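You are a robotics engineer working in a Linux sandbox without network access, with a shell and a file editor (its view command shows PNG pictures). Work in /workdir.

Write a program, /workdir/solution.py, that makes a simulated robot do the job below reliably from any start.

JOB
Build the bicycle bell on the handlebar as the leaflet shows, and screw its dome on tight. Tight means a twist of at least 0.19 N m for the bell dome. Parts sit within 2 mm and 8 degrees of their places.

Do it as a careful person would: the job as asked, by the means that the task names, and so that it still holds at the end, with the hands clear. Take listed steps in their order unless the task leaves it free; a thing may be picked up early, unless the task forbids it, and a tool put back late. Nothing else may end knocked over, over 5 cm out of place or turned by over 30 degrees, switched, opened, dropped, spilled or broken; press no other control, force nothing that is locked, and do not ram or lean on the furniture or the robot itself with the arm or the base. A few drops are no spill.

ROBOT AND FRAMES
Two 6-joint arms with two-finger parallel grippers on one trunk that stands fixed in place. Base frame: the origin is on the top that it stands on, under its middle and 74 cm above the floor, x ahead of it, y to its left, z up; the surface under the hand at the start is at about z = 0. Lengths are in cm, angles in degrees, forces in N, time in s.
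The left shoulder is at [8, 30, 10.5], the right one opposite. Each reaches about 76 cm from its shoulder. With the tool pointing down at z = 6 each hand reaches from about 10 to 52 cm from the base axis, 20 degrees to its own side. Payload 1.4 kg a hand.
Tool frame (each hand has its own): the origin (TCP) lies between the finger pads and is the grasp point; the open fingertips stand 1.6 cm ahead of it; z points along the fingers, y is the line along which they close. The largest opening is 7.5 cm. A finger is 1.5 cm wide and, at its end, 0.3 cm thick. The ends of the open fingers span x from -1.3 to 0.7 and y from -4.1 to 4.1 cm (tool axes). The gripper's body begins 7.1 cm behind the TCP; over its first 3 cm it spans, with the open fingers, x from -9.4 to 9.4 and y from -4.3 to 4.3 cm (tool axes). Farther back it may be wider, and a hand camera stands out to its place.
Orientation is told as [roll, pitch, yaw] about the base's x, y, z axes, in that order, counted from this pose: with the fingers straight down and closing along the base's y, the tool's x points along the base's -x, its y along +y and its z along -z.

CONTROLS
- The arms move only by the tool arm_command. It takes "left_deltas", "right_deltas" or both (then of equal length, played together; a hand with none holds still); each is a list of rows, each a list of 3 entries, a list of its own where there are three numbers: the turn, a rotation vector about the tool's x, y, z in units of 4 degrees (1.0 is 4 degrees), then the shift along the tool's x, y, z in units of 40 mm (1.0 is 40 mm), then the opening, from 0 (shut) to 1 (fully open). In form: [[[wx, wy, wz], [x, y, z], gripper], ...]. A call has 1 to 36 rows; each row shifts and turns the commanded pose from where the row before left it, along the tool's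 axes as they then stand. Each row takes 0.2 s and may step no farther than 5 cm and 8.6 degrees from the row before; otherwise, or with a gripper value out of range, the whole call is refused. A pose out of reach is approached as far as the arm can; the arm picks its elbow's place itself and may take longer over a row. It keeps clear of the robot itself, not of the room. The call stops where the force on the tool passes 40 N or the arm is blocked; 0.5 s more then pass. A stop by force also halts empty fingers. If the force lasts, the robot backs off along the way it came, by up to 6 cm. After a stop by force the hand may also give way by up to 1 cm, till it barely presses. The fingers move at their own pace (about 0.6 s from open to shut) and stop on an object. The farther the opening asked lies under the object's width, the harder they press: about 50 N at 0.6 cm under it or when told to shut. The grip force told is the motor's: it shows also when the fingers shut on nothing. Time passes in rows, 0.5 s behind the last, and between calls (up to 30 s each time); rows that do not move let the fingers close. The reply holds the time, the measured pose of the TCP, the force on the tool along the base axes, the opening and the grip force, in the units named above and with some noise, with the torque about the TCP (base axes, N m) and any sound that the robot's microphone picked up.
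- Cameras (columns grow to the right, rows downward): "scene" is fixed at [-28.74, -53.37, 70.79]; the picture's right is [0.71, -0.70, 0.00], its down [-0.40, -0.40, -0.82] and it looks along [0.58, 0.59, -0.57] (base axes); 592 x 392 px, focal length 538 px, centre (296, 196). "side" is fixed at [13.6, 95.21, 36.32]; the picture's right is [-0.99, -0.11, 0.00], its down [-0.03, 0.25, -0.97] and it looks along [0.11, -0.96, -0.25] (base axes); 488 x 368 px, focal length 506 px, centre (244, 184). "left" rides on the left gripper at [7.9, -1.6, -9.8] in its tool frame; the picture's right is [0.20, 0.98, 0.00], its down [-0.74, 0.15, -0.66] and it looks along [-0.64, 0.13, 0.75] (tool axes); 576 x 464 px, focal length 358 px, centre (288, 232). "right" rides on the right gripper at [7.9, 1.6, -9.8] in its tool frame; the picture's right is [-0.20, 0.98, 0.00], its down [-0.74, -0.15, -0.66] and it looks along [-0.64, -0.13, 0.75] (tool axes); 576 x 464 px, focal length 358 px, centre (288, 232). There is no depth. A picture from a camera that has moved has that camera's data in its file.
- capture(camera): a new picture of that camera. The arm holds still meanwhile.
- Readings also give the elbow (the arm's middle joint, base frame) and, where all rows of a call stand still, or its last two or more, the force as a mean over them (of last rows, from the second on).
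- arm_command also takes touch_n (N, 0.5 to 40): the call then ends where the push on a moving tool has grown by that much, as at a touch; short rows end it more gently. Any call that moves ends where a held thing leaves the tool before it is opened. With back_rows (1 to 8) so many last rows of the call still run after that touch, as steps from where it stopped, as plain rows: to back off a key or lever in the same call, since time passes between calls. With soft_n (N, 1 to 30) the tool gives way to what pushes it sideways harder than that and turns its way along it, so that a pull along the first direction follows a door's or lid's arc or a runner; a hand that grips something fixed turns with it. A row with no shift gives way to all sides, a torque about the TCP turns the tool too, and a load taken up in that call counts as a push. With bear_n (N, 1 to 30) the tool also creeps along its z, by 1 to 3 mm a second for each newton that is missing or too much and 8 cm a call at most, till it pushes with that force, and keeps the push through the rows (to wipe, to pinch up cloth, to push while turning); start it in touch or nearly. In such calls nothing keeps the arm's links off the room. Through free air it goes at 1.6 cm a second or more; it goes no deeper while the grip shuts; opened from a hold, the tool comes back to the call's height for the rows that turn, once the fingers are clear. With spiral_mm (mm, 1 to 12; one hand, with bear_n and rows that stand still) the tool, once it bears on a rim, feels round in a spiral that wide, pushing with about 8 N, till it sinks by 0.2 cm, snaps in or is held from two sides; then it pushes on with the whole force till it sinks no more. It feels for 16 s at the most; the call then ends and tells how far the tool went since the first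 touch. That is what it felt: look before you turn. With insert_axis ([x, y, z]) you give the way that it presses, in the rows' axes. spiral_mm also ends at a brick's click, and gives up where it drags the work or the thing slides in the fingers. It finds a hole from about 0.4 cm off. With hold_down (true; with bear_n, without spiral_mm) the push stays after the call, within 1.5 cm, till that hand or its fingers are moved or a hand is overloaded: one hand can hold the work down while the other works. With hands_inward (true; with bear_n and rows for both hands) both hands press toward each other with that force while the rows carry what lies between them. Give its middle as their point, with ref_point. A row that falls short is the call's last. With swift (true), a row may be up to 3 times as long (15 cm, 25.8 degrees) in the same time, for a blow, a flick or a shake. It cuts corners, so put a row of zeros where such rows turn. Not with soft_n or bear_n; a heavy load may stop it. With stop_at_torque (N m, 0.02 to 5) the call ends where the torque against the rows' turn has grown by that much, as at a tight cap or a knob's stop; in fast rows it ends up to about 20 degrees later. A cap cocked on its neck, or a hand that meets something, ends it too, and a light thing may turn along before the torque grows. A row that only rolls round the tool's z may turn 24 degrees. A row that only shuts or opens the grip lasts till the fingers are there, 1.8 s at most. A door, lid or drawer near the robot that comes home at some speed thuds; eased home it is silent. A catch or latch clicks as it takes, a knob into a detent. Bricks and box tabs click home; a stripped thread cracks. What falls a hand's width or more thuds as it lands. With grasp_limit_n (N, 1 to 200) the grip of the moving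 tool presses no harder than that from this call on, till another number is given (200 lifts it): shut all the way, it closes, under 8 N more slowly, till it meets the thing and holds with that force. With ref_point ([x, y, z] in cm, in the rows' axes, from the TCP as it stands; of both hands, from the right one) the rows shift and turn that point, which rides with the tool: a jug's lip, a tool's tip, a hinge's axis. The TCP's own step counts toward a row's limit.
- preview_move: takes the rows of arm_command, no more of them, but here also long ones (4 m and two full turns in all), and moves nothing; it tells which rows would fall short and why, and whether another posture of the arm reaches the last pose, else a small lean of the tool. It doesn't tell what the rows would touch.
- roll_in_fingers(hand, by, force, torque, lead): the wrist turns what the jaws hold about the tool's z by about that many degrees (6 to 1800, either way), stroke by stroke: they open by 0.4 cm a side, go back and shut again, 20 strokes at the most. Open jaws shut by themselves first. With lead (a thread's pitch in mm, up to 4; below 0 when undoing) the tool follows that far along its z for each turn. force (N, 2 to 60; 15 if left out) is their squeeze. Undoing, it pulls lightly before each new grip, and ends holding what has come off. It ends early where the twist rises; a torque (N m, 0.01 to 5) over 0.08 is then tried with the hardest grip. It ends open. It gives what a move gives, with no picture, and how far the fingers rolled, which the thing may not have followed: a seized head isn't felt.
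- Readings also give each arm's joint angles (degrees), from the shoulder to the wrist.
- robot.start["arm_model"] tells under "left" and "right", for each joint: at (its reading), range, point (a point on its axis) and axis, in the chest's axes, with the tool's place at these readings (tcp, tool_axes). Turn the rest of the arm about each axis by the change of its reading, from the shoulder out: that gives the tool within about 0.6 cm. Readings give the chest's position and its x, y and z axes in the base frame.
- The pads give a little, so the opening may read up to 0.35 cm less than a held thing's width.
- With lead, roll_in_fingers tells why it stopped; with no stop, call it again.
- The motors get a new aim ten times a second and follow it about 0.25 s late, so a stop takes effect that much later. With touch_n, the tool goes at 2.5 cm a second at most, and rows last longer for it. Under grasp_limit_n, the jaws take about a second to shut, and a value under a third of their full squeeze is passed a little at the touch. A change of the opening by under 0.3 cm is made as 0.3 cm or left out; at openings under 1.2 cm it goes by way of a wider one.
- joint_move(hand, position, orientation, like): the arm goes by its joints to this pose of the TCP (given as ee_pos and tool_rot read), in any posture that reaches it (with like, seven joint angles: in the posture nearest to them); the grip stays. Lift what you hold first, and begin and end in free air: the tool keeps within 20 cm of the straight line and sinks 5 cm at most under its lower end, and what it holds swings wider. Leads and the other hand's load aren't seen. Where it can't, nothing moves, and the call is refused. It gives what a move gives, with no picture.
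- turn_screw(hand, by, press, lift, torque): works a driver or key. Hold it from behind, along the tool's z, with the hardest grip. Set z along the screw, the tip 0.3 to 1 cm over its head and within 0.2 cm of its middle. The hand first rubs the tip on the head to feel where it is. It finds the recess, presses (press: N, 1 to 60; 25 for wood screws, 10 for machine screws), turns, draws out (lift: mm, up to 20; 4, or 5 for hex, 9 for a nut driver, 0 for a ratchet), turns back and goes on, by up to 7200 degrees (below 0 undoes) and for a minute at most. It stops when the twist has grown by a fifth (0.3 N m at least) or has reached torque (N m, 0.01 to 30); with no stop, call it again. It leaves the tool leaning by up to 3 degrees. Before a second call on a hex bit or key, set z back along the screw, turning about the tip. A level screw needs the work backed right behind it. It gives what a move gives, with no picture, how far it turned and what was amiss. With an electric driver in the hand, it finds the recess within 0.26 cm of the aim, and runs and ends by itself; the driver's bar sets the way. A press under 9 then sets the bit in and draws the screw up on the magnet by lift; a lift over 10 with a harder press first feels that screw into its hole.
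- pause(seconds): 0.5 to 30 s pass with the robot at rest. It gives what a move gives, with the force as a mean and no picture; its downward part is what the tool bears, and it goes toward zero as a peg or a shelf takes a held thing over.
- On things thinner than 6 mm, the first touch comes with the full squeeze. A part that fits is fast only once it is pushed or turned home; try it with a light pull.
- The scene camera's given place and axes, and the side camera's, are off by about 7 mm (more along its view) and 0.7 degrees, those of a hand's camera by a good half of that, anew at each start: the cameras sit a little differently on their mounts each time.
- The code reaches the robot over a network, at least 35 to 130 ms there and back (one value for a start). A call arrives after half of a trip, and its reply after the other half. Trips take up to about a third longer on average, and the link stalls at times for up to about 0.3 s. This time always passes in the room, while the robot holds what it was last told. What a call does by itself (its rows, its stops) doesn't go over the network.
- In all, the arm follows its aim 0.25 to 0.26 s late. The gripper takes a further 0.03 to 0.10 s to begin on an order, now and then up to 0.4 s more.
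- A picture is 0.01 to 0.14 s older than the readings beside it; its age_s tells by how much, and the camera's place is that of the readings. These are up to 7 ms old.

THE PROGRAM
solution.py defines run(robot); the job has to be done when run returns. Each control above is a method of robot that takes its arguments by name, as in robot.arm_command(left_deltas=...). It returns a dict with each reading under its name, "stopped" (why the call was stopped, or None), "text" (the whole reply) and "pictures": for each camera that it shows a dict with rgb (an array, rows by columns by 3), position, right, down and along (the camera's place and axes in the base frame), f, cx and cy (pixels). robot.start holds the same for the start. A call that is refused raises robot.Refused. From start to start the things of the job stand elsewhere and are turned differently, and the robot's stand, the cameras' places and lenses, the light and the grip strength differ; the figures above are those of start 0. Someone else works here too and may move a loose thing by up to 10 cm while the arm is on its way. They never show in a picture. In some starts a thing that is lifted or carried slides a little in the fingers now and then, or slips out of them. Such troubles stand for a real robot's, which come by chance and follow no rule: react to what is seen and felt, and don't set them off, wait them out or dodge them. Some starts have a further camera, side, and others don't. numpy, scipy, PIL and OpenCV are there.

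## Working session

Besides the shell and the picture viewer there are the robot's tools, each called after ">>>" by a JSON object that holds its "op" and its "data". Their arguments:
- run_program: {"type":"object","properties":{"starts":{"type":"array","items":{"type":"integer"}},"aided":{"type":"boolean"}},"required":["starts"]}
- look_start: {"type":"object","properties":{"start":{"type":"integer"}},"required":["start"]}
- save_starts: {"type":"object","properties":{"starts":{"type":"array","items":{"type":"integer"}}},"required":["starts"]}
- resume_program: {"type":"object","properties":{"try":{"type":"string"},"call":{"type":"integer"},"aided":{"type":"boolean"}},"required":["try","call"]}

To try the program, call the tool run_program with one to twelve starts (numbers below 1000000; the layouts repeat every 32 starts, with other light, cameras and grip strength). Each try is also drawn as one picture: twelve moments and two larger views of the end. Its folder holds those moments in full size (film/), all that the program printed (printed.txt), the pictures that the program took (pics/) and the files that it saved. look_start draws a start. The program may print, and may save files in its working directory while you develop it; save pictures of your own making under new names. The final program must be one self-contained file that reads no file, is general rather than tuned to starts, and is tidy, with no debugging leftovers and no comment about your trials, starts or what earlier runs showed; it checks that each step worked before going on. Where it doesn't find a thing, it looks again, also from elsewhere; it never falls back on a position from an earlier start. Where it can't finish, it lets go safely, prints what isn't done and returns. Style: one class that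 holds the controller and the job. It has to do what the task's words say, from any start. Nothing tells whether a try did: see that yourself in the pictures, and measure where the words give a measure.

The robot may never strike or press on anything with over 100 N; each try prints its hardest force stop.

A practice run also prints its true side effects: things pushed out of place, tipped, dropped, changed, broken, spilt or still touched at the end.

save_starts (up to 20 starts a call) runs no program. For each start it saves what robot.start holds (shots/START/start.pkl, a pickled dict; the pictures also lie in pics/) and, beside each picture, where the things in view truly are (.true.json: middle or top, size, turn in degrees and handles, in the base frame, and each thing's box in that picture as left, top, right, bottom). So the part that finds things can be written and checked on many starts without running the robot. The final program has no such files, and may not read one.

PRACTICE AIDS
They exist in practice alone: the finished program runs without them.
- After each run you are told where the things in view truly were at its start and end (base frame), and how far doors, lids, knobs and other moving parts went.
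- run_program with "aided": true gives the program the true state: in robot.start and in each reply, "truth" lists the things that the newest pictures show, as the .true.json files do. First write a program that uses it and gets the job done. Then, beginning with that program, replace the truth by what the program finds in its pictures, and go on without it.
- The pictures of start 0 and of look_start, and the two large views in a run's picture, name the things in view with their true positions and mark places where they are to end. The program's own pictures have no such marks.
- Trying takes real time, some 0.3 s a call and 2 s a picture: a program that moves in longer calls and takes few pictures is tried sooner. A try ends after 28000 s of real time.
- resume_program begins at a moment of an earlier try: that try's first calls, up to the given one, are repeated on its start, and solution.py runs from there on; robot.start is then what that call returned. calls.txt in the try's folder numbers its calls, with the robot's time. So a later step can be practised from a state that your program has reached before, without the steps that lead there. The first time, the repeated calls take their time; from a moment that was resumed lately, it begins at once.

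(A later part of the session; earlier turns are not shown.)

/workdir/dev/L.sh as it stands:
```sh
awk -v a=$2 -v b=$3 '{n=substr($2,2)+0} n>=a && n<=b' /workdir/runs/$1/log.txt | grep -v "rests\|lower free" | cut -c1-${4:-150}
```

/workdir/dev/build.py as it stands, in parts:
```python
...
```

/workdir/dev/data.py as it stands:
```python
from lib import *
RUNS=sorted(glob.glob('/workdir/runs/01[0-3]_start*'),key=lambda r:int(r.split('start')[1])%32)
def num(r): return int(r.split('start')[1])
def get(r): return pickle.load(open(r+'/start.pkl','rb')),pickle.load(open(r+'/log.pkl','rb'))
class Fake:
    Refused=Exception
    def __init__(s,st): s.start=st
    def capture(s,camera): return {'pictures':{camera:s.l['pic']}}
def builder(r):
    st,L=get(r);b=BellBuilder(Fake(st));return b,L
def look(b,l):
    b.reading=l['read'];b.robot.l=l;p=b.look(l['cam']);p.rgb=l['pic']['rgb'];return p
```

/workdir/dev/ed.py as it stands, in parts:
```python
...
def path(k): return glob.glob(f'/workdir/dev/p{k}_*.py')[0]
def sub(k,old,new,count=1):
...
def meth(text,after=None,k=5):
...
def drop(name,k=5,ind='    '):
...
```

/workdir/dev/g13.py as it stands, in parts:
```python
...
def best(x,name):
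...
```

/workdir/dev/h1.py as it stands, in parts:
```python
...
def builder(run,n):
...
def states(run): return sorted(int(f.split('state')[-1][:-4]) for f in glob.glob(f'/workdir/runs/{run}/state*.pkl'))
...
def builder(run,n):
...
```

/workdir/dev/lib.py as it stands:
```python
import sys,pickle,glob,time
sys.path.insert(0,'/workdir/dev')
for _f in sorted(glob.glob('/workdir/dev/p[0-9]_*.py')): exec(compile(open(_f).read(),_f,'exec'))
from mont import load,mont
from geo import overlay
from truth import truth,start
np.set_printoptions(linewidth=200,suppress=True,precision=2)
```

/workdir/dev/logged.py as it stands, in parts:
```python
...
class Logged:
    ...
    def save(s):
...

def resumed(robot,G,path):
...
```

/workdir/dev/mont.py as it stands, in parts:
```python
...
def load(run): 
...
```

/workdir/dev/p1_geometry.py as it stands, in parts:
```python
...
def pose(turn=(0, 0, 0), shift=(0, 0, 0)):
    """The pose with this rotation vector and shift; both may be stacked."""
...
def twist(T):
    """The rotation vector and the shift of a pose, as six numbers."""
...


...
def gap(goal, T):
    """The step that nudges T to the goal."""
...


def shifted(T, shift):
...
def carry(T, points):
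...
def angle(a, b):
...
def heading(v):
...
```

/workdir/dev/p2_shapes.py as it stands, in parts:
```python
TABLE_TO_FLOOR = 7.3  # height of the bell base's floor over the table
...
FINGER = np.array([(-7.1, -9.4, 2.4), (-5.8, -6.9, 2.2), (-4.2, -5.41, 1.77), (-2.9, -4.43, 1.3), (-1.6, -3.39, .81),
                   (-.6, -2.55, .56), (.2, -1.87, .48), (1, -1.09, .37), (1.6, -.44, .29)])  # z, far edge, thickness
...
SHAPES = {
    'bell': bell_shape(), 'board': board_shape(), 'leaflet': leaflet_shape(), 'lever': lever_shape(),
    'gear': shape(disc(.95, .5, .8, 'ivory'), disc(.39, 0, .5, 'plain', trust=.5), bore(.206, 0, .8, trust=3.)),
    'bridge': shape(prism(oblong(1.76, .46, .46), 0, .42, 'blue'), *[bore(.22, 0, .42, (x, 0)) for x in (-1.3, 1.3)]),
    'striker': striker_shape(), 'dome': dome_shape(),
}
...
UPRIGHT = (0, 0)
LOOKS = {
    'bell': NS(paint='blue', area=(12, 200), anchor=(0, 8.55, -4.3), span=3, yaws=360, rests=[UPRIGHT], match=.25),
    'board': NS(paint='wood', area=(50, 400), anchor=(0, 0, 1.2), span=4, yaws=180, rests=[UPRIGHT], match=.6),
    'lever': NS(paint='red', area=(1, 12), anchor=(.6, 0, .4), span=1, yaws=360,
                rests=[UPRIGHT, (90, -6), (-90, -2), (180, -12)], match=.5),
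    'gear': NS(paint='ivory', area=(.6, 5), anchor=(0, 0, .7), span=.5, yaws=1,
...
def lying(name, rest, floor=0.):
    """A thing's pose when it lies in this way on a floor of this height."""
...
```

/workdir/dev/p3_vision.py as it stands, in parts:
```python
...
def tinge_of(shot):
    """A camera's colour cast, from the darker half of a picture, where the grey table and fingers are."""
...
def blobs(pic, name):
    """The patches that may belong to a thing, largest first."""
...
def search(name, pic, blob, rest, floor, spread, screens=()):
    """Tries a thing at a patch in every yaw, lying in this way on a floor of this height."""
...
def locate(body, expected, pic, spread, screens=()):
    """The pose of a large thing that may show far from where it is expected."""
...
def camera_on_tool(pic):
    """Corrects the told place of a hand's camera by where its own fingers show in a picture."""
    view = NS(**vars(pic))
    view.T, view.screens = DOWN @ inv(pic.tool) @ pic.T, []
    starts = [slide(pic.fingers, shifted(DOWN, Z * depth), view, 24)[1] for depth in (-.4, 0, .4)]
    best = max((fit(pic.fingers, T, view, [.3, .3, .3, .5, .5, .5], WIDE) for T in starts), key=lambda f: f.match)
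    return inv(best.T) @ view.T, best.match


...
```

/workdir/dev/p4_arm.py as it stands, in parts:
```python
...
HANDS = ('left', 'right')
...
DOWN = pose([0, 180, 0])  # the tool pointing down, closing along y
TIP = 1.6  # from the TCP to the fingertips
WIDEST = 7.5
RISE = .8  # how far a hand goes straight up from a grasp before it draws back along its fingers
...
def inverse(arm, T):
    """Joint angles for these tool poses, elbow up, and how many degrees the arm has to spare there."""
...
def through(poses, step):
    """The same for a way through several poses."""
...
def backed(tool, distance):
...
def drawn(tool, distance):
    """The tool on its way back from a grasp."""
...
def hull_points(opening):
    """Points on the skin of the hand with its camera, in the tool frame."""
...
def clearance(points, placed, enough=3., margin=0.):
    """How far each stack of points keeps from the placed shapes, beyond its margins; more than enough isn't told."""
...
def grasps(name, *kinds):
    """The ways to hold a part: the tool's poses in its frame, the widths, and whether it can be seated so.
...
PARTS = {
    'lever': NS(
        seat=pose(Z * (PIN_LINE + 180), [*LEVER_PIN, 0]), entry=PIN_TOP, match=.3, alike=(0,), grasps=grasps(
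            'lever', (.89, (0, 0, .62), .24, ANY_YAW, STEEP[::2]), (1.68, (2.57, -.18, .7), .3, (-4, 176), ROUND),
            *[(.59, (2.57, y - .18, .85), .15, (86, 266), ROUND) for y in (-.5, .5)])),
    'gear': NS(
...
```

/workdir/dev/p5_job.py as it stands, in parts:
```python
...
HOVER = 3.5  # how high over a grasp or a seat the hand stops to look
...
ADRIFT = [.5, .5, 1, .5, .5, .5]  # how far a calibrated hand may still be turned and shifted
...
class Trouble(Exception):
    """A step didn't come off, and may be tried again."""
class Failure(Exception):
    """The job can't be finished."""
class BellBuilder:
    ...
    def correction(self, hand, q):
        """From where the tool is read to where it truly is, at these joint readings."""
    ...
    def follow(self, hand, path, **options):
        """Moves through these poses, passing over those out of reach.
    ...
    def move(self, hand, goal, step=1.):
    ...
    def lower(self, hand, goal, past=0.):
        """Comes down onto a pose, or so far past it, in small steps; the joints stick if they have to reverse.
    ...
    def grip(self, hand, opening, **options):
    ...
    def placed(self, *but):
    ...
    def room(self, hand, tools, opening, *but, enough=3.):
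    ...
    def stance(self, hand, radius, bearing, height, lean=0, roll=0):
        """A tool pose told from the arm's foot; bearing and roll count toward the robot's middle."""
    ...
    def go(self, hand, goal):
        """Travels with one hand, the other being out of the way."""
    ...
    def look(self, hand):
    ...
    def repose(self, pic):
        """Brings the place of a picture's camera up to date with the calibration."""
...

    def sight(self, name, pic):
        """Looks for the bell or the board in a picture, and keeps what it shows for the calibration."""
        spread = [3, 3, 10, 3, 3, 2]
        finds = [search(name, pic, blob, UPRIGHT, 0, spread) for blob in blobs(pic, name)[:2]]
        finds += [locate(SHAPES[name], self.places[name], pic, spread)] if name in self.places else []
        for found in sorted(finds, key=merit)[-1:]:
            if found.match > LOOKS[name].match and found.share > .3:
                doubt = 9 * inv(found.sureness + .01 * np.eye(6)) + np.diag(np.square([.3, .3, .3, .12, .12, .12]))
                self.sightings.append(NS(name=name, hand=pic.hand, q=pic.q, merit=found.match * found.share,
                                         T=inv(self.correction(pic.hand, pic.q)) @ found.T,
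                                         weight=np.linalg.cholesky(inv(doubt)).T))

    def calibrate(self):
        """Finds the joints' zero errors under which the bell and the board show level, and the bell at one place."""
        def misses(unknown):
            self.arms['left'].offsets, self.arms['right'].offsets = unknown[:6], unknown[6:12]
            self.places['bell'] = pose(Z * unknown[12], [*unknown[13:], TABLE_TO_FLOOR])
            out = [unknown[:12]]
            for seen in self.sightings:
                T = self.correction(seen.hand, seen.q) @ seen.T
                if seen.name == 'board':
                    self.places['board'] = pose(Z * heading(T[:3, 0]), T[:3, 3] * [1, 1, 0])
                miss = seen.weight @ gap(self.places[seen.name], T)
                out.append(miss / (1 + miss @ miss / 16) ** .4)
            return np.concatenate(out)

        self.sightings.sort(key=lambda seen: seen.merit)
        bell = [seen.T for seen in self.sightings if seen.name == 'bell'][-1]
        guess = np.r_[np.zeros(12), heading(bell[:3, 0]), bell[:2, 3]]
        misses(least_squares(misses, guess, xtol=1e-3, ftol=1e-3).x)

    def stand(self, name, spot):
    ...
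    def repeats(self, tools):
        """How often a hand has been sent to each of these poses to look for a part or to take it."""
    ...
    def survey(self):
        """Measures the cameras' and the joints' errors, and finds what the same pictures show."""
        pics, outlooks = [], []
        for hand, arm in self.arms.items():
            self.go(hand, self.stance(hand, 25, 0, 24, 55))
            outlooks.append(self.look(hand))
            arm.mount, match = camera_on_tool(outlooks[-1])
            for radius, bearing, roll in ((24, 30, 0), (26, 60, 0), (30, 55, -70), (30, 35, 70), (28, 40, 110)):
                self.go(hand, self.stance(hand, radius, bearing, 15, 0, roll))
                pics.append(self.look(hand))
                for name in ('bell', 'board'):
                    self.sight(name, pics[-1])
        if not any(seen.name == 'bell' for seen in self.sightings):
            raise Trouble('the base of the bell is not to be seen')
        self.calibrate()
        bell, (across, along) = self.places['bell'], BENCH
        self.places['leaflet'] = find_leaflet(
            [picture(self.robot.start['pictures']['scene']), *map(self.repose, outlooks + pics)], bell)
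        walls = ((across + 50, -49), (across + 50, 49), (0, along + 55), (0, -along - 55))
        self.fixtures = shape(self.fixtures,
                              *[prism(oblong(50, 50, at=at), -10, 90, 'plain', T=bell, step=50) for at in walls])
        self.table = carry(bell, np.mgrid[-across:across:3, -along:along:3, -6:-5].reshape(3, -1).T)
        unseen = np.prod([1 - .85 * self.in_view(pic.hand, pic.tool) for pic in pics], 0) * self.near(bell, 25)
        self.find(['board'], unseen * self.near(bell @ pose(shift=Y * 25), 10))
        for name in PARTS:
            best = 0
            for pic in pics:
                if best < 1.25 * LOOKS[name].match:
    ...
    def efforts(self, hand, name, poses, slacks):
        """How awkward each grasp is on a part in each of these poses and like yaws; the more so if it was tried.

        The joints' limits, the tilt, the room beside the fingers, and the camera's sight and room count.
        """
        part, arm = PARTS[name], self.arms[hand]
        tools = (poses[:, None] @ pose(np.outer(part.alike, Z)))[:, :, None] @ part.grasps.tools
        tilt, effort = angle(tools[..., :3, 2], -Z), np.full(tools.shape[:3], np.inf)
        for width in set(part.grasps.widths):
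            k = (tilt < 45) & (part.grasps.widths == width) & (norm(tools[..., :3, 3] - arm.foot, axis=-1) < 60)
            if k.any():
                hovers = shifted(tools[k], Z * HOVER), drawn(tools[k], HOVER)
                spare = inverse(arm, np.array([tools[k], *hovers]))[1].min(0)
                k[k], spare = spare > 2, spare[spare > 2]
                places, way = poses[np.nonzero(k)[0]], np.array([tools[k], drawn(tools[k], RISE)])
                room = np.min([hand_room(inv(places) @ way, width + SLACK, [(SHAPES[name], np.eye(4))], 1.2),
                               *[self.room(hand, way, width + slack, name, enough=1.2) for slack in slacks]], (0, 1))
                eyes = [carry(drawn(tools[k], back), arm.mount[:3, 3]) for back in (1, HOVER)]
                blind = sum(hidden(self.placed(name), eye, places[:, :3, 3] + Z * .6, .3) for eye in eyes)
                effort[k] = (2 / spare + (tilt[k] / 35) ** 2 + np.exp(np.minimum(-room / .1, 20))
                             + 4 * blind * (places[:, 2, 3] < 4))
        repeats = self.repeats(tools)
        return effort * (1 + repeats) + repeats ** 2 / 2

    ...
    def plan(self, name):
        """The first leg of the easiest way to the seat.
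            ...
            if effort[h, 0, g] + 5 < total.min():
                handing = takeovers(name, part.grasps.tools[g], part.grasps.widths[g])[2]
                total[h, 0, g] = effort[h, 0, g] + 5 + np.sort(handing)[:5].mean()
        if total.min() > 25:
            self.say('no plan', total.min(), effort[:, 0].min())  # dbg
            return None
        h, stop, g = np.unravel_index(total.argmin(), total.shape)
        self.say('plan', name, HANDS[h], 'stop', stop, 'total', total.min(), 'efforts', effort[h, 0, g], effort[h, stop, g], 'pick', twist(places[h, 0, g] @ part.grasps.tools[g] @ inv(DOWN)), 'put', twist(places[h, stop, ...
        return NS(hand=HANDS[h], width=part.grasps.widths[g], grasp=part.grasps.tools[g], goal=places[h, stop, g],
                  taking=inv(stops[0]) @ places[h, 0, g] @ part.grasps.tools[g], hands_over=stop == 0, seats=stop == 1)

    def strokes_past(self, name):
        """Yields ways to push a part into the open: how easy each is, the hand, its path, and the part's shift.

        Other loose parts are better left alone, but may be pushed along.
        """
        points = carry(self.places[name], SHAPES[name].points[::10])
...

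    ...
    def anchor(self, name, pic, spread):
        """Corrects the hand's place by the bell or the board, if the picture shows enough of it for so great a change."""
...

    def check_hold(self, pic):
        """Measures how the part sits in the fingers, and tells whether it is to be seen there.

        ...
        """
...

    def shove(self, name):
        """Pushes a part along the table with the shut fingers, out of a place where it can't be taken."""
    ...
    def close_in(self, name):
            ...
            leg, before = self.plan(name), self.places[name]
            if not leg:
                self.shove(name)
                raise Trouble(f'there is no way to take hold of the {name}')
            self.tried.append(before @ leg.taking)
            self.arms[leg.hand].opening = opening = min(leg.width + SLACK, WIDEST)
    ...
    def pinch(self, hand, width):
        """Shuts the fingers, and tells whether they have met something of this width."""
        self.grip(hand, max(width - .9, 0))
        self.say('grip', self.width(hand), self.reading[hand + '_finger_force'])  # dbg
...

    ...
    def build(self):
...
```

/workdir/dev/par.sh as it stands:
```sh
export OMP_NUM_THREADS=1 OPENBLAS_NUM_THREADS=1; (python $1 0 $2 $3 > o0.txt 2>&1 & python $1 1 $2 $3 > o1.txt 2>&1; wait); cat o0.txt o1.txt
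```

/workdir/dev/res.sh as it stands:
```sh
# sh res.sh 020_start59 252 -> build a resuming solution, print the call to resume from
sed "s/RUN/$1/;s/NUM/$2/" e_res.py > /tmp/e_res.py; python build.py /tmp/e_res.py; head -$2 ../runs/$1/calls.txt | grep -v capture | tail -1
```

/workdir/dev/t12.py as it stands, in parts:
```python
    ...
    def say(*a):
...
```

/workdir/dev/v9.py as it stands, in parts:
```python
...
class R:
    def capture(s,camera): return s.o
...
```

```bash
cd /workdir/dev; sh L.sh 037_start263 255 720 190 | grep -v "anchor\|inspect\|== check\|hold \|line up\|release\|home" | head -90; ls ../runs/037_start263/state*
```

```text
 365.2 #255 == advance striker
 365.2 #255 plan striker left stop 3 total 2.05 efforts 0.41 0.25 pick [  -0.      0.   -166.78   24.4   -13.15    2.51] put [ 0.    0.    5.   18.88  1.27  2.5 ] w 1.25
 389.7 #259 hover striker [ 0.    0.    2.05  1.4  -0.01 -0.01  0.06  0.05] 1.0 [ 0.02  0.02 -1.61 -0.64 -0.21  0.  ]
 389.7 #259 TROUBLE the striker is no longer where it was
 428.5 #276 spotted striker 0.7 0.72 [  1.58   3.8   37.93  30.25 -13.83   0.11]
 436.6 #280 == advance striker
 436.6 #280 no plan 198.21 196.58
 436.6 #280 shove striker -0.7 left [2. 0. 0.] [ 46.72 -46.72 -80.93  25.72 -13.8    1.35]
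 503.9 #313 lower bears [  3.34  -1.42  -4.46   3.18  -1.88 -10.82] 2.12 -0.2
 527.2 #321 spotted striker 0.7 0.55 [  0.55   0.66  37.61  30.81 -13.45   0.16]
 537.3 #328 TROUBLE the bridge is not on its pin
 538.8 #330 astray bridge 0.65 0.7 [  53.19  -95.7  -101.99   -0.52    0.05    0.97]
 546.0 #332 astray bridge 0.68 0.89 [ 0.47  0.13 47.76 -0.78  0.21  0.99]
 546.0 #332 == take_off bridge
 546.0 #332 plan bridge right stop 1 total 0.85 efforts 0.27 0.58 pick [  0.     0.   -43.71  28.71  -5.9   10.24] put [  0.     0.   -48.66  28.62  -5.54   9.8 ] w 3.52
 556.5 #334 hover bridge [ 0.23  0.33  9.75 10.65  0.12  0.05 -0.05 -0.18] 0.99 [ 9.92 10.92 -1.09 -0.04  0.24 -0.28]
 556.5 #334 TROUBLE the bridge is no longer where it was
 558.6 #336 astray bridge 0.59 0.76 [76.75 32.59 39.81 -0.95  0.38  1.22]
 570.2 #340 == advance striker
 570.2 #340 plan striker right stop 24 total 10.35 efforts 8.72 0.25 pick [  0.     0.    12.62  32.06 -12.57   2.51] put [ 0.    0.   95.   15.23 -5.62  2.5 ] w 1.25
 592.1 #342 hover striker [ 0.  0. -0. -0.  0.  0.  0.  0.] 0.0 [-0. -0.  0.  0.  0.  0.]
 592.1 #342 TROUBLE the striker is no longer where it was
 601.1 #346 spotted striker 0.8 0.37 [  0.53   0.41 -16.1   30.26 -12.88  -0.02]
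 601.1 #348 == advance striker
 601.1 #348 plan striker right stop 41 total 10.43 efforts 8.59 0.43 pick [  2.81  19.87 -15.94  32.2  -13.45   2.39] put [ 15.69  15.69 -89.    43.   -19.52   2.4 ] w 1.25
 622.7 #350 hover striker [ 0.77  0.79 -3.13  6.91  2.42 -0.16 -0.13  0.16] 0.18 [-0.04  0.08 -3.33  0.01  0.63  0.02]
 630.9 #356 lower bears [-0.14  0.38  0.38 -0.2  -0.17 -0.71] 0.77 4.1
 631.7 #357 touch [ 0.    0.   -0.75] -0.71 drift [ 0.    0.    0.    0.    0.   -0.01]
 642.0 #366 lower bears [ 0.13  0.02  0.01 -0.05  0.01  0.02] 0.48 4.8
 642.8 #367 touch [ 0.5  -2.5  -0.75] 0.02 drift [ 0.    0.    0.    0.    0.   -0.01]
 646.9 #370 close striker [0.23 0.23] 0.14 [ 0.   -0.   -0.7  -0.44  0.14 -0.  ]
 646.9 #370 true TRUE dz -0.02 free 0.01 tilt 0
 646.9 #370 TROUBLE the striker is not between the fingers
 665.4 #378 spotted striker 0.63 0.67 [  -0.55    1.42 -138.78   30.07  -14.44    0.02]
 677.8 #386 == advance striker
 677.8 #386 plan striker left stop 10 total 16.2 efforts 13.9 0.9 pick [-10.79  28.68  40.26  31.76 -12.99   2.29] put [-15.69  27.18  58.57  18.61   2.42   2.3 ] w 1.25
 702.4 #389 hover striker [ 0.77  0.85 -0.5  -4.9   6.02  0.23 -0.16  0.38] 0.35 [ 0.17 -0.15 -3.32  0.03  0.02  0.07]
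 709.2 #391 lower bears [-0.98  0.03 -0.32 -0.43 -0.72 -0.24] 0.22 4.1
 710.1 #392 touch [ 1.5   5.   -0.68] -0.24 drift [ 0.03  0.    0.11 -0.28 -0.14  0.08]
 714.9 #395 close striker [0.72 0.82] 0.33 [ 3.9  -9.08  4.28  0.13  0.07  0.  ]
 714.9 #395 true TRUE dz -0.12 free 0.26 tilt 0
 716.3 #396 TROUBLE the hand does not get to the striker
 736.2 #405 spotted striker 0.71 0.81 [  -0.61    1.15 -139.5    30.41  -15.      0.07]
 746.7 #412 TROUBLE the bridge is not on its pin
 748.0 #414 astray bridge 0.65 0.71 [  56.67  -92.06 -104.45   -0.5     0.05    0.92]
 755.5 #416 astray bridge 0.72 0.88 [ 4.9   2.83 47.4  -0.81  0.2   1.06]
 755.5 #416 == take_off bridge
 755.5 #416 plan bridge right stop 1 total 0.92 efforts 0.32 0.6 pick [  6.78  -1.9  135.83  28.75  -5.9   10.22] put [ -0.     0.   131.34  28.54  -5.45   9.8 ] w 3.52
 763.6 #418 hover bridge [ 0.56  0.76 15.19 16.94  0.04 -0.   -0.03  0.15] 0.93 [15.15 16.68  0.7   0.11  0.03  0.06]
 763.6 #418 plan bridge right stop 1 total 3.06 efforts 1.05 2.01 pick [  7.97  23.27 -42.55  29.35  -6.3   10.11] put [  4.58  -2.07 131.28  28.6   -5.52   9.8 ] w 3.52
 775.3 #420 hover bridge [ 0.44  0.86 15.08 15.37  1.14 -0.07  0.04 -0.09] 0.97 [15.02 15.69 -1.74 -0.08  0.18 -0.23]
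 775.3 #420 plan bridge right stop 0 total 7.82 efforts 2.17 2.17 pick [-35.2   15.74 132.07  28.27  -5.17   9.82] put [-35.2   15.74 132.07  28.27  -5.17   9.82] w 3.52
 788.6 #422 hover bridge [ 0.82  0.83  0.53 -1.64  0.05  0.   -0.   -0.04] 0.97 [-0.13 -0.23  0.44 -0.07 -0.07 -0.02]
 788.6 #422 no touch
 792.1 #424 close bridge [0.75 0.74] 0.94 [ 0.05 -0.05  0.23  0.05 -0.01  0.  ]
 792.1 #424 true TRUE dz -0.19 free -0.02 tilt 47
 802.3 #430 grip 3.08 27.5
 802.3 #430 off [-0.   -0.14 -0.   -0.02  0.   -0.03]
 804.2 #431 TROUBLE the right hand has run into something
 806.9 #434 astray bridge 0.81 0.95 [ 0.52  2.87 60.16 -0.69  0.21  0.9 ]
 806.9 #434 == take_off bridge
 806.9 #434 plan bridge right stop 1 total 3.29 efforts 1.62 1.67 pick [  0.     0.   148.7   28.79  -5.73   9.81] put [  0.     0.   -48.66  28.62  -5.54   9.8 ] w 3.52
 819.0 #436 hover bridge [ 0.91  0.91  1.59  1.13 -0.36 -0.02  0.01 -0.02] 0.78 [ 0.27  0.21 -1.41  0.02  0.01 -0.02]
 819.0 #436 no touch
 822.5 #438 close bridge [0.78 0.79] 0.76 [ 0.03 -0.04  0.08 -0.04  0.06 -0.  ]
 822.5 #438 true TRUE dz -0.08 free -0.06 tilt 3
 828.0 #444 grip 3.38 44.0
 828.0 #444 off [-0.    0.04 -0.   -0.04  0.   -0.08]
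 838.8 #451 lower bears [ 0.01 -0.01 -0.24  0.04 -0.08 -0.39] 0.33 3.8
 848.2 #458 == advance bridge
 848.2 #458 plan bridge right stop 1 total 2.43 efforts 0.43 2.0 pick [ 0.    0.   90.14 17.5   0.56  1.7 ] put [  0.     0.   -48.66  28.62  -5.54   9.8 ] w 3.52
 857.5 #460 hover bridge [ 0.86  0.91  3.19 -1.38 -0.67 -0.01 -0.04  0.1 ] 1.0 [ 0.74 -0.47 -0.61  0.04  0.12  0.22]
 865.7 #467 lower bears [-0.04 -0.02 -0.12 -0.02 -0.04 -0.08] 0.48 5.0
 866.5 #468 touch [ 0.   0.  -0.1] -0.08 drift [ 0.    0.    0.    0.    0.   -0.23]
 867.8 #470 close bridge [0.8  0.85] 1.0 [ 0.26 -0.11 -0.07  0.   -0.09  0.  ]
 867.8 #470 true TRUE dz 0.01 free 0.08 tilt 0
 875.9 #479 grip 3.4 44.1
 875.9 #479 off [ 0.    0.08  0.   -0.01  0.   -0.08]
 901.6 #502 lower bears [-0.11  0.09 -0.02 -0.06  0.01  0.13] 0.79 5.8
 905.9 #508 == advance striker
 905.9 #508 no plan 390.07 322.17
 905.9 #508 shove striker -1.74 right [-1.41 -1.41  0.  ] [ 19.83  17.82  -3.14  33.39 -13.14   1.96]
 946.6 #514 lower bears [ 0.06  0.07  0.06 -0.14 -0.04  0.39] 0.48 5.2
 959.9 #520 tight route [-0.86 -0.86 -0.86 -0.86 -0.86 -3.01 -0.86 -0.86 -0.86 -0.86 -0.86 -3.01] -1.01
 965.8 #522 spotted striker 0.71 0.62 [  -0.97   -0.53 -141.87   30.31  -14.74    0.13]
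 972.6 #526 == advance striker
 972.6 #526 no plan 300.82 299.19
 972.6 #526 shove striker -1.82 left [-0. -2.  0.] [ 46.72 -46.72 -80.93  29.05 -11.92   1.36]
1024.1 #539 lower bears [ 0.27 -0.11  0.    6.07 -0.06 -4.51] 2.17 0.3
1026.1 #541 TROUBLE stopped in row 3 (left hand): the force on the tool passed its limit at 40 N (the readings are from after the stop); the commanded pose is now the measured one
../runs/037_start263/state127.pkl
../runs/037_start263/state141.pkl
../runs/037_start263/state142.pkl
../runs/037_start263/state143.pkl
../runs/037_start263/state172.pkl
../runs/037_start263/state177.pkl
../runs/037_start263/state178.pkl
../runs/037_start263/state183.pkl
../runs/037_start263/state188.pkl
../runs/037_start263/state189.pkl
../runs/037_start263/state244.pkl
../runs/037_start263/state253.pkl
../runs/037_start263/state254.pkl
../runs/037_start263/state255.pkl
../runs/037_start263/state261.pkl
../runs/037_start263/state277.pkl
../runs/037_start263/state28.pkl
../runs/037_start263/state280.pkl
../runs/037_start263/state316.pkl
../runs/037_start263/state329.pkl
../runs/037_start263/state335.pkl
../runs/037_start263/state339.pkl
../runs/037_start263/state340.pkl
../runs/037_start263/state344.pkl
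../runs/037_start263/state347.pkl
../runs/037_start263/state348.pkl
../runs/037_start263/state372.pkl
../runs/037_start263/state385.pkl
../runs/037_start263/state386.pkl
../runs/037_start263/state398.pkl
../runs/037_start263/state413.pkl
../runs/037_start263/state433.pkl
../runs/037_start263/state454.pkl
../runs/037_start263/state457.pkl
../runs/037_start263/state458.pkl
../runs/037_start263/state494.pkl
../runs/037_start263/state506.pkl
../runs/037_start263/state507.pkl
../runs/037_start263/state508.pkl
../runs/037_start263/state518.pkl
../runs/037_start263/state523.pkl
../runs/037_start263/state526.pkl
../runs/037_start263/state543.pkl
../runs/037_start263/state553.pkl
../runs/037_start263/state554.pkl
../runs/037_start263/state649.pkl
../runs/037_start263/state661.pkl
../runs/037_start263/state662.pkl
../runs/037_start263/state682.pkl
../runs/037_start263/state687.pkl
../runs/037_start263/state688.pkl
../runs/037_start263/state707.pkl
../runs/037_start263/state719.pkl
../runs/037_start263/state72.pkl
../runs/037_start263/state720.pkl
../runs/037_start263/state740.pkl
../runs/037_start263/state759.pkl
../runs/037_start263/state760.pkl
../runs/037_start263/state793.pkl
../runs/037_start263/state811.pkl
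../runs/037_start263/state830.pkl
../runs/037_start263/state831.pkl
../runs/037_start263/state88.pkl
../runs/037_start263/state89.pkl
../runs/037_start263/state910.pkl
../runs/037_start263/state926.pkl
```

```bash
cd /workdir/dev; cat > ed41.py <<'E'
from ed import *
drop('strokes_past');drop('shove')
meth('''
    def pinches(self, name):
        """Yields rough grasps that can draw a part into the open: the effort, hand, opening, pose and shift."""
        points = carry(self.places[name], SHAPES[name].points[::10])
        middle = np.r_[(points.min(0) + points.max(0))[:2] / 2, points[:, 2].min()]
        leans = pose(np.outer(np.linspace(-38, 38, 9), Y)) @ backed(DOWN, TIP)
        leans = shifted(leans, Z * (.1 - carry(leans, hull_points(0))[..., 2:].min(1)))
        leans = np.concatenate([shifted(leans, X * ahead) for ahead in np.arange(-3, 3.1, .5)])
        things = self.placed(name)
        for frame, hand, length in product(pose(np.outer(range(0, 360, 15), Z), middle), HANDS, (-7, -4, 4, 7)):
            arm, tools, shift = self.arms[hand], frame @ leans, frame[:3, 0] * length
            x, y, z = np.moveaxis(carry(inv(tools), points), -1, 0)
            caught = ((z < TIP) & (x < .5) & (x > np.interp(z, *FINGER[:, :2].T))).mean(1)
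            opening = min(2 * np.abs(y).max() + 1.5, WIDEST)
            if clearance(points + Z * .2 + np.outer(np.linspace(0, 1, 8), shift)[:, None], things).min() > 0:
                ways = shifted(tools, np.outer((0, .5, 1), shift)[:, None] + Z * .3)
                ways = np.r_[ways, [drawn(ways[-1], back) for back in (RISE, HOVER)]]
                effort = np.where(caught > .04, .15 / (caught + 1e-3) + self.repeats(tools), np.inf)
                for step, width in ((0, 1), *product(range(len(ways)), [opening])):
                    k = effort < 20
                    effort[k] += np.exp(np.minimum(-self.room(hand, ways[step, k], width, name, enough=1) / .1, 20))
                k = effort < 20
                if k.any():
                    effort[k] += 2 / inverse(arm, ways[:, k])[1].min(0).clip(.01) + (angle(tools[k, :3, 2], -Z) / 50) ** 2
                    cramped = 6 - clearance(middle + shift + np.outer((0, 5), Z), things, 6)
                    strain = np.abs(norm(middle + shift - arm.foot) - 28) / 20
                    yield effort.min() + cramped / 2 + strain, hand, opening, tools[effort.argmin()], shift
''',after='plan')
meth('''
    def drag(self, name, bearable):
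        """Pinches a part anyhow and draws it along the table into the open, if that takes a bearable effort."""
        effort, hand, opening, tool, shift = min(self.pinches(name), key=lambda way: way[0], default=[np.inf] * 5)
        self.say('drag', name, effort, bearable, hand, opening, shift, twist(tool @ inv(DOWN)) if effort < 99 else '')  # dbg
        if effort < bearable:
            self.tried.append(tool)
            self.arms[hand].opening, outside = opening, shifted(tool, shift + Z * .3)
            self.go(hand, drawn(outside, HOVER))
            self.anchor('bell', self.look(hand), ADRIFT)
            self.follow(hand, through([self.tool(hand), drawn(outside, RISE), outside, shifted(tool, Z * .3)], .7))
            self.lower(hand, tool, .6)
            self.robot.capture(camera=hand)  # dbg
            self.grip(hand, 0, grasp_limit_n=7)
            self.say('dragging', self.width(hand), gap(tool, self.tool(hand)))  # dbg
            self.places[name] = shifted(self.places[name], shift)
            self.move(hand, shifted(self.tool(hand), shift + Z * .2), .5)
            self.grip(hand, opening)
            return True
''',after='check_hold')
sub(5,'''            if not leg:
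                self.shove(name)
                raise Trouble(f'there is no way to take hold of the {name}')
''','''            effort = leg.effort if leg else 20
            if effort > 4 and self.drag(name, effort) or not leg:
                raise Trouble(f'the {name} lay out of easy reach')
''')
sub(5,'''        return NS(hand=HANDS[h], width=part.grasps.widths[g], grasp=part.grasps.tools[g], goal=places[h, stop, g],
                  taking=inv(stops[0]) @ places[h, 0, g] @ part.grasps.tools[g], hands_over=stop == 0, seats=stop == 1)''',
'''        return NS(hand=HANDS[h], width=part.grasps.widths[g], grasp=part.grasps.tools[g], goal=places[h, stop, g],
                  taking=inv(stops[0]) @ places[h, 0, g] @ part.grasps.tools[g], effort=effort[h, 0, g],
                  hands_over=stop == 0, seats=stop == 1)''')
sub(5,"self.grip(hand, max(width - .9, 0))","self.grip(hand, max(width - .9, 0), grasp_limit_n=200)")
meth('''
    def sighted(self, hand):
        return [seen.q for seen in self.sightings if seen.hand == hand and seen.name == 'bell']
''',after='sight')
s=open(path(5)).read();a=s.index("        pics, outlooks = [], []\n");b=s.index("        bell, (across, along) = ")
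open(path(5),'w').write(s[:a]+'''        pics, outlooks = [], []
        for turn in (0, -15, 10):
            for hand in [hand for hand in HANDS if len(self.sighted(hand)) < 3]:
                self.go(hand, self.stance(hand, 25, 0, 24, 55))
                outlooks.append(self.look(hand))
                self.arms[hand].mount = camera_on_tool(outlooks[-1])
                for radius, bearing, roll in ((24, 30, 0), (26, 60, 0), (30, 55, -70), (30, 35, 70), (28, 40, 110)):
                    self.go(hand, self.stance(hand, radius, bearing + turn, 15, 0, roll))
                    pics.append(self.look(hand))
                    self.sight('board', pics[-1])
            for _ in range(2):
                for pic in pics:
                    if not any(q is pic.q for q in self.sighted(pic.hand)):
                        self.sight('bell', self.repose(pic))
                self.calibrate()
        if 'bell' not in self.places:
            raise Failure('the base of the bell is not to be seen')
'''+s[b:])
sub(3,"return inv(best.T) @ view.T, best.match","return inv(best.T) @ view.T")
E
python ed41.py; cat t12.py; grep -n "camera_on_tool" *.py | head
```

```text
from t8 import *
for r in RUNS[int(sys.argv[1])::2]:
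    if len(sys.argv)>2 and str(num(r)) not in sys.argv[2].split(','): continue
    b,P=cal(r);b.places=pickle.load(open(f'cal/places{num(r)}.pkl','rb'));out=f'{num(r):2d} '
    for a in b.arms.values(): a.drift=np.eye(4)
    def say(*a):
        global out
        out+=f"| {a[1][:2]} {a[2][0]}{'H' if a[4]==0 else '*' if a[4]>1 else ' '} {a[6]:.1f}={a[8]:.1f}+{a[9]:.1f} w{a[15]:.1f}"
    b.say=say;t=time.time()
    for n in PARTS:
        if n not in b.places: b.places[n]=b.places['bell']@PARTS[n].seat;continue
        try: b.plan(n)
        except Trouble as e: out+=f'| {n} NONE'
        b.places[n]=b.places['bell']@PARTS[n].seat
    print(out,f'{time.time()-t:.0f}s')
ed41.py:74:                self.arms[hand].mount = camera_on_tool(outlooks[-1])
p3_vision.py:223:def camera_on_tool(pic):
p5_job.py:373:                self.arms[hand].mount = camera_on_tool(outlooks[-1])
t4.py:7:            A=b.arms[l['cam']];m,q=camera_on_tool(l['pic'],A.mount,l['read'][l['cam']+'_gripper_width']);M[l['cam']]=m
```

```bash
cd /workdir/dev; cat > ed42.py <<'E'
from ed import *
drop('sighted')
s=open(path(5)).read();a=s.index("        pics, outlooks = [], []\n");b=s.index("        bell, (across, along) = ")
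open(path(5),'w').write(s[:a]+'''        pics, outlooks = [], []
        for turn, hand in product((0, -15, 10), HANDS):
            if sum(pic.shows_bell for pic in pics if pic.hand == hand) < 3:
                self.go(hand, self.stance(hand, 25, 0, 24, 55))
                outlooks.append(self.look(hand))
                self.arms[hand].mount = camera_on_tool(outlooks[-1])
                for radius, bearing, roll in ((24, 30, 0), (26, 60, 0), (30, 55, -70), (30, 35, 70), (28, 40, 110)):
                    self.go(hand, self.stance(hand, radius, bearing + turn, 15, 0, roll))
                    pics.append(self.look(hand))
                    self.sight('board', pics[-1])
                    pics[-1].shows_bell = self.sight('bell', pics[-1])
                self.calibrate()
                for pic in pics:
                    pic.shows_bell = pic.shows_bell or self.sight('bell', self.repose(pic))
                self.calibrate()
        if 'bell' not in self.places:
            raise Failure('the base of the bell is not to be seen')
'''+s[b:])
meth('''
    def sight(self, name, pic):
        """Tells whether a picture shows the bell, or the board, and keeps what it shows for the calibration."""
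        spread = [3, 3, 10, 3, 3, 2]
        finds = [search(name, pic, blob, UPRIGHT, 0, spread) for blob in blobs(pic, name)[:2]]
        finds += [locate(SHAPES[name], self.places[name], pic, spread)] if name in self.places else []
        found = max(finds, key=merit, default=None)
        if not found or found.match < LOOKS[name].match or found.share < .3:
            return False
        doubt = 9 * inv(found.sureness + .01 * np.eye(6)) + np.diag(np.square([.3, .3, .3, .12, .12, .12]))
        self.sightings.append(NS(name=name, hand=pic.hand, q=pic.q, merit=found.match * found.share,
                                 T=inv(self.correction(pic.hand, pic.q)) @ found.T,
                                 weight=np.linalg.cholesky(inv(doubt)).T))
        return True
''')
sub(5,'''        bell = [seen.T for seen in self.sightings if seen.name == 'bell'][-1]
        guess = np.r_[np.zeros(12), heading(bell[:3, 0]), bell[:2, 3]]
        misses(least_squares(misses, guess, xtol=1e-3, ftol=1e-3).x)
''','''        for bell in [seen.T for seen in self.sightings if seen.name == 'bell'][-1:]:
            guess = np.r_[np.zeros(12), heading(bell[:3, 0]), bell[:2, 3]]
            misses(least_squares(misses, guess, xtol=1e-3, ftol=1e-3).x)
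''')
E
python ed42.py; sed -i 's/^    b.say=say;/    b.tried=[];b.say=lambda *a:say(*a) if a[0]=="plan" else say2(*a);/; s/^    def say(\*a):/    def say2(*a):\n        global out\n        out+=f"| NOPLAN {a[1]:.0f}"\n    def say(*a):/' t12.py; sh par.sh t12.py | sort -n
```

```text
 0 | le r  0.8=0.3+0.5 w0.9| ge l  0.4=0.1+0.3 w1.9| br r  0.7=0.2+0.6 w3.5| st rH 5.3=0.1+0.1 w0.8| do r  0.3=0.1+0.2 w5.8 12s
13 | le l  0.7=0.3+0.4 w0.9| br l  1.0=0.5+0.6 w3.5| st l  0.4=0.2+0.2 w4.3| do l* 3.3=1.0+1.0 w5.8 4s
32 | le r  0.8=0.3+0.5 w0.9| ge l  8.5=8.1+0.3 w1.9| br r  0.7=0.1+0.6 w3.5| st lH 5.3=0.1+0.1 w0.8| do r  0.3=0.1+0.2 w5.8 13s
33 | le r* 2.4=0.4+0.4 w0.6| ge l  8.5=8.2+0.4 w1.9| br l  9.2=8.5+0.7 w3.5| st l  0.4=0.1+0.3 w4.3| do r  0.4=0.2+0.2 w5.8 19s
34 | le r  0.7=0.2+0.4 w0.9| ge l  0.6=0.2+0.4 w1.9| br r  1.1=0.4+0.7 w3.5| st r  0.8=0.2+0.6 w4.3| do r  0.3=0.1+0.2 w5.8 4s
35 | le r  0.8=0.4+0.5 w0.9| ge r  8.7=8.3+0.3 w1.9| br r  9.2=8.7+0.5 w3.5| st l* 1.5=0.1+0.1 w1.2| do r  0.3=0.1+0.2 w5.8 16s
36 | le l  1.1=0.5+0.6 w0.9| ge l  0.4=0.1+0.3 w1.9| br r  9.5=8.8+0.7 w3.5| st l  0.8=0.2+0.6 w4.3| do r  0.4=0.1+0.3 w5.8 6s
37 | le l  1.9=1.0+0.9 w0.9| ge r  0.5=0.2+0.2 w1.9| br r  0.9=0.2+0.7 w3.5| st r  0.3=0.1+0.2 w4.3| do r  0.4=0.2+0.2 w5.8 4s
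38 | le r  0.7=0.3+0.5 w0.9| ge l* 1.7=0.1+0.1 w1.9| br r  0.8=0.2+0.6 w3.5| st r  0.8=0.4+0.4 w4.3| do r  0.4=0.2+0.3 w5.8 6s
39 | le l  1.2=0.2+1.0 w0.9| ge l  8.5=8.2+0.3 w1.9| br r  0.9=0.3+0.6 w3.5| st l* 10.3=8.7+0.2 w1.2| do r  0.3=0.1+0.2 w5.8 12s
40 | le r  0.8=0.2+0.5 w0.9| ge l  0.5=0.1+0.4 w1.9| br r  1.7=1.0+0.8 w3.5| st r* 2.0=0.5+0.1 w1.2| do r  0.5=0.2+0.3 w5.8 10s
41 | le lH 5.8=0.6+0.6 w0.6| ge l  0.7=0.2+0.5 w1.9| br r  9.3=8.7+0.6 w3.5| NOPLAN 33| do r  0.4=0.1+0.3 w5.8 21s
42 | le r  1.0=0.6+0.5 w0.9| ge l  0.7=0.3+0.4 w1.9| br r* 5.1=1.7+1.4 w0.9| st l* 1.6=0.1+0.1 w1.2| do r  0.3=0.1+0.2 w5.8 12s
43 | le l  0.7=0.2+0.5 w0.9| ge l  0.4=0.1+0.3 w1.9| br l  9.6=8.8+0.8 w3.5| st l  0.5=0.2+0.3 w4.3| do r  0.4=0.1+0.3 w5.8 7s
44 | le r  1.2=0.6+0.6 w0.9| ge l  0.6=0.2+0.4 w1.9| br r  1.2=0.6+0.6 w3.5| st l  0.9=0.3+0.6 w4.3| do r  0.4=0.1+0.2 w5.8 3s
46 | le l  1.2=0.5+0.7 w0.9| ge l  0.5=0.2+0.3 w1.9| br l* 3.1=0.5+0.6 w3.5| st l* 1.6=0.1+0.1 w1.2| do r  0.3=0.1+0.2 w5.8 12s
47 | le r* 2.3=0.4+0.2 w0.6| ge r  1.8=0.8+0.9 w1.9| br r  1.4=0.8+0.6 w3.5| st r* 1.6=0.2+0.1 w1.2| do r  0.3=0.1+0.2 w5.8 18s
48 | le rH 5.6=0.3+0.3 w0.6| ge r  1.0=0.4+0.6 w1.9| br r  0.8=0.2+0.6 w3.5| st l* 1.6=0.1+0.1 w4.3| do r* 4.7=1.4+1.9 w5.8 20s
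49 | le r  0.7=0.2+0.4 w0.9| ge l  1.0=0.4+0.6 w1.9| br r  2.0=1.3+0.7 w3.5| st r* 2.9=0.7+0.8 w4.3| do r  0.3=0.1+0.2 w5.8 11s
50 | le l  1.7=0.4+1.3 w0.9| ge l  0.7=0.2+0.5 w1.9| br l* 11.0=8.4+0.4 w0.9| st l  2.0=1.2+0.8 w4.3| do r  0.4=0.1+0.3 w5.8 5s
51 | le l  1.3=0.5+0.8 w0.9| br l  9.0=8.5+0.5 w3.5| st lH 5.4=0.2+0.2 w0.8| do l  0.3=0.1+0.2 w5.8 13s
52 | le r  0.7=0.3+0.5 w0.9| ge l  0.5=0.1+0.4 w1.9| br r  1.5=0.9+0.6 w3.5| st r* 4.9=2.1+1.4 w4.3| do r  0.4=0.1+0.3 w5.8 10s
53 | le l  0.6=0.1+0.5 w0.9| ge l  8.4=8.1+0.3 w1.9| br l  0.9=0.2+0.8 w3.5| st l  1.8=1.0+0.8 w4.3| do l* 3.1=0.7+1.0 w5.8 8s
54 | le r  0.8=0.3+0.4 w0.9| ge l  0.5=0.1+0.4 w1.9| br l  1.6=0.2+1.3 w3.5| st l  1.0=0.3+0.6 w4.3| do r  0.4=0.1+0.3 w5.8 3s
55 | le rH 5.6=0.3+0.3 w0.6| ge r  0.5=0.2+0.3 w1.9| br r  0.7=0.1+0.6 w3.5| st r  0.5=0.2+0.3 w4.3| do r* 2.3=0.5+0.5 w5.8 14s
56 | le r  1.9=0.9+1.0 w0.9| ge l  8.6=8.2+0.4 w1.9| br r  1.8=1.1+0.7 w3.5| st r* 9.7=8.2+0.1 w1.2| do r  0.3=0.1+0.2 w5.8 13s
57 | le r  0.7=0.3+0.5 w0.9| ge r  0.5=0.2+0.3 w1.9| br r  1.4=0.9+0.5 w3.5| st l* 1.6=0.1+0.1 w4.3| do r  0.3=0.1+0.2 w5.8 10s
58 | le l* 1.9=0.1+0.1 w0.9| ge r  0.6=0.3+0.3 w1.9| br r  0.7=0.1+0.6 w3.5| st r  0.4=0.2+0.3 w4.3| do r  0.4=0.2+0.2 w5.8 14s
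59 | le r  0.8=0.3+0.5 w0.9| ge r  0.5=0.2+0.3 w1.9| br r  0.7=0.2+0.5 w3.5| st r  0.9=0.5+0.4 w4.3| do r  0.3=0.1+0.2 w5.8 4s
60 | le r  1.1=0.5+0.6 w0.9| ge l  0.7=0.3+0.5 w1.9| br l* 3.0=0.5+0.5 w0.9| st r  0.4=0.1+0.3 w4.3| do r  0.3=0.1+0.2 w5.8 6s
61 | le r* 1.9=0.2+0.1 w0.6| ge r  0.9=0.5+0.4 w1.9| br r  0.8=0.2+0.6 w3.5| st l* 1.6=0.1+0.1 w1.2| do r  0.6=0.4+0.2 w5.8 20s
62 | le l* 1.9=0.1+0.1 w0.6| ge r  0.7=0.3+0.4 w1.9| br r  0.7=0.1+0.5 w3.5| st r  0.3=0.1+0.2 w4.3| do r* 2.3=0.6+0.5 w5.8 15s
63 | le l  1.3=0.5+0.8 w0.9| ge l  0.6=0.2+0.4 w1.9| br r  1.8=1.3+0.6 w3.5| st r  0.4=0.1+0.3 w4.3| do l* 2.2=0.4+0.5 w5.8 5s
```

```bash
cd /workdir/runs; grep -h " plan " 037_*/log.txt | awk '$11>3' | cut -c1-130 | head -20; grep -h " plan " 037_*/log.txt | wc -l; cd ../dev; cat > g17.py <<'E'
from t8 import *
for k in (32,33,35,39,56):
    pl=pickle.load(open(f'cal/places{k}.pkl','rb'));print(k,{n:twist(T)[[0,1,5]].round(2).tolist() for n,T in pl.items() if n in('gear','bridge','striker','board')})
E
./py g17.py
```

```text
 570.2 #340 plan striker right stop 24 total 10.35 efforts 8.72 0.25 pick [  0.     0.    12.62  32.06 -12.57   2.51] put [ 0.    
 601.1 #348 plan striker right stop 41 total 10.43 efforts 8.59 0.43 pick [  2.81  19.87 -15.94  32.2  -13.45   2.39] put [ 15.69 
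 677.8 #386 plan striker left stop 10 total 16.2 efforts 13.9 0.9 pick [-10.79  28.68  40.26  31.76 -12.99   2.29] put [-15.69  27
1362.6 #720 plan striker left stop 31 total 10.16 efforts 6.83 1.46 pick [-14.62  38.17  40.16  32.01 -14.36   2.02] put [-51.72  
 558.3 #292 plan striker left stop 29 total 7.65 efforts 4.86 0.82 pick [ 16.64  18.52 -84.64  13.98  22.84   2.62] put [ 23.51  2
 855.4 #418 plan striker left stop 26 total 6.01 efforts 3.3 0.81 pick [-8.38 32.37  3.04 14.43 25.12  2.37] put [ 23.51  23.51 -8
113
32 {'board': [0.0, 0.0, -0.0], 'gear': [-0.98, -0.59, 1.21], 'bridge': [-3.3, -1.88, 1.85], 'striker': [-97.55, 150.27, 1.45]}
33 {'board': [0.0, 0.0, 0.0], 'gear': [0.1, -1.14, 1.21], 'bridge': [-1.99, -1.36, 1.22], 'striker': [0.63, -3.44, 0.02]}
35 {'board': [0.0, 0.0, -0.0], 'gear': [-0.9, -0.59, 1.21], 'bridge': [-2.95, 0.33, 1.27], 'striker': [-0.93, -1.05, 0.01]}
39 {'board': [0.0, 0.0, 0.0], 'gear': [0.09, -0.05, 1.2], 'bridge': [-3.02, -2.02, 1.84], 'striker': [0.05, 2.39, 0.01]}
56 {'board': [0.0, 0.0, -0.0], 'striker': [0.08, 0.43, 0.8], 'bridge': [1.25, -1.59, 1.26], 'gear': [-1.37, 0.3, 1.21]}
```

```bash
cd /workdir/dev; python - <<'E'
from ed import *
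sub(5,"places[:, :3, 3] + Z * .6, .3)","places[:, :3, 3] + Z * .7, .2)")
E
cat > g18.py <<'E'
from h1 import *
k=int(sys.argv[1]);dice=np.random.default_rng(k)
runs=['037_start263','037_start264','037_start265','037_start272','037_start276','037_start279']
for i in range(int(sys.argv[2])):
    run=runs[dice.integers(len(runs))];b=builder(run,states(run)[0]);b.say=lambda *a:None
    name=['lever','gear','bridge','striker','dome'][i%5]
    for n in PARTS:
        if n==name: break
        b.places[n]=b.places['bell']@PARTS[n].seat
    if i==0 and k==0: name='striker';run='037_start265';b=builder(run,states(run)[0]);b.say=lambda *a:None
    else:
        while True:
            at=[dice.uniform(-4.5,4.5),dice.uniform(-18,4),-TABLE_TO_FLOOR]
            T=b.places['bell']@pose(Z*dice.uniform(0,360),at)@lying(name,UPRIGHT)
            if clearance(carry(T,SHAPES[name].points[::5])+Z*.1,b.placed(name))>0: break
        b.places[name]=T
    at=twist(inv(b.places['bell'])@b.places[name])
    t=time.time();leg=b.plan(name);t1=time.time();e=leg.effort if leg else 20
    out=f'{run[-3:]} {name[:3]} {at[3:5].round(1)} plan {e:.1f} {t1-t:.0f}s'
    if e>4:
        d=min(b.pinches(name),key=lambda w:w[0],default=None);t2=time.time()
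        if d:
            b.places[name]=shifted(b.places[name],d[4]);leg=b.plan(name)
            out+=f' drag {d[0]:.1f} {d[1]} open {d[2]:.1f} lean {angle(d[3][:3,2],-Z):.0f} shift {d[4][:2].round(0)} {t2-t1:.0f}s then {leg.effort if leg else 20:.1f}'
        else: out+=' NO DRAG'
    print(out,flush=True)
E
sh par.sh g18.py 15
```

```text
265 str [-17.6  37.9] plan 20.0 8s drag 4.8 left open 4.4 lean 38 shift [7. 0.] 8s then 0.5
272 gea [ -2.1 -17.1] plan 2.0 3s
264 bri [ 3.7 -4.7] plan 0.9 0s
276 str [0.4 2.6] plan 20.0 7s drag 39.2 right open 4.5 lean 28 shift [ 6. -4.] 6s then 0.5
276 dom [  3.2 -17.3] plan 0.5 2s
263 lev [-2.9  1. ] plan 0.5 12s
263 gea [ -0.7 -17.4] plan 9.1 3s drag 3.2 right open 3.4 lean 38 shift [-4. -6.] 9s then 0.2
264 bri [ 1.5 -3.8] plan 20.0 3s drag 3.9 right open 4.2 lean 9 shift [4. 0.] 8s then 0.6
276 str [4.5 3.6] plan 0.2 8s
265 dom [ 1.4 -2.9] plan 23.1 2s drag 3.0 right open 7.3 lean 0 shift [7. 0.] 13s then 0.1
279 lev [ 2.  -6.4] plan 8.5 11s drag 4.0 right open 6.7 lean 19 shift [4. 0.] 9s then 0.2
263 gea [-0.1  1.6] plan 16.6 4s drag 21.8 right open 3.4 lean 28 shift [7. 0.] 5s then 0.2
272 bri [  0.6 -10.9] plan 20.0 3s drag 2.4 right open 3.9 lean 9 shift [7. 0.] 8s then 0.5
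265 str [-1.5 -9.4] plan 10.6 8s drag 2.0 right open 3.9 lean 38 shift [-7.  2.] 12s then 0.2
264 dom [  1.1 -16.2] plan 0.7 1s
265 lev [  4.1 -14.8] plan 0.5 1s
272 gea [-1.7 -8.7] plan 20.0 4s drag 14.0 right open 3.4 lean 38 shift [-3. -3.] 7s then 0.5
264 bri [  0.4 -17.4] plan 9.4 3s drag 1.3 right open 3.0 lean 9 shift [ 2. -7.] 10s then 0.4
265 str [  0.3 -10.7] plan 20.0 7s drag 31.0 right open 5.8 lean 38 shift [4. 1.] 10s then 0.3
263 dom [ -0.4 -15.1] plan 0.5 2s
264 lev [ -2.7 -12.2] plan 1.3 10s
263 gea [ 2.  -6.1] plan 1.5 3s
264 bri [-3.5 -4.3] plan 1.7 3s
265 str [  3.8 -17.1] plan 0.3 7s
272 dom [ -0.4 -16.6] plan 0.5 2s
276 lev [  0.8 -12.3] plan 20.0 11s drag 2.2 right open 6.4 lean 0 shift [7. 0.] 11s then 0.3
279 gea [ 0.1 -6.8] plan 20.0 4s drag 8.7 right open 3.4 lean 19 shift [4. 0.] 9s then 0.2
263 bri [ 2.9 -3. ] plan 10.0 3s drag 1.7 right open 4.7 lean 9 shift [ 7. -2.] 9s then 0.5
263 str [-2.8 -0.3] plan 1.5 7s
265 dom [ -0.3 -12. ] plan 2.0 2s
```

```bash
cd /workdir/dev; python - <<'E'
from ed import *
sub(5,"effort = leg.effort if leg else 20","effort = leg.effort if leg else 60")
sub(5,"k = effort < 20","k = effort < 60",0)
E
cat e_res.py; cat > e_res.py <<'E'
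def run(robot):
    import logged, pickle
    b = logged.resumed(robot, globals(), '/workdir/runs/RUN/stateNUM.pkl')
    st = pickle.load(open('/workdir/runs/RUN/calls.pkl', 'rb'))[0]
    for h in HANDS: vars(b.arms[h]).setdefault('tinge', tinge_of(st['pictures'][h]))
    try: b.build()
    finally: b.robot.save()
E
sh res.sh 037_start263 280; sed -n 278,281p ../runs/037_start263/calls.txt | cut -c1-100
```

```text
def run(robot):
    b=__import__('logged').resumed(robot,globals(),'/workdir/runs/RUN/stateNUM.pkl');b.reading=robot.start
    try: b.build()
    finally: b.robot.save()
1912 lines
279 436.6 s arm_command
278 430.6 s capture
279 436.6 s arm_command
280 436.8 s capture
281 470.4 s arm_command
```

```bash
cd /workdir/dev; sed -i "s/^    try: b.build()/    b.reading = robot.start\n    try: b.build()/" e_res.py; sh res.sh 037_start263 280
```

```text
1913 lines
279 436.6 s arm_command
```

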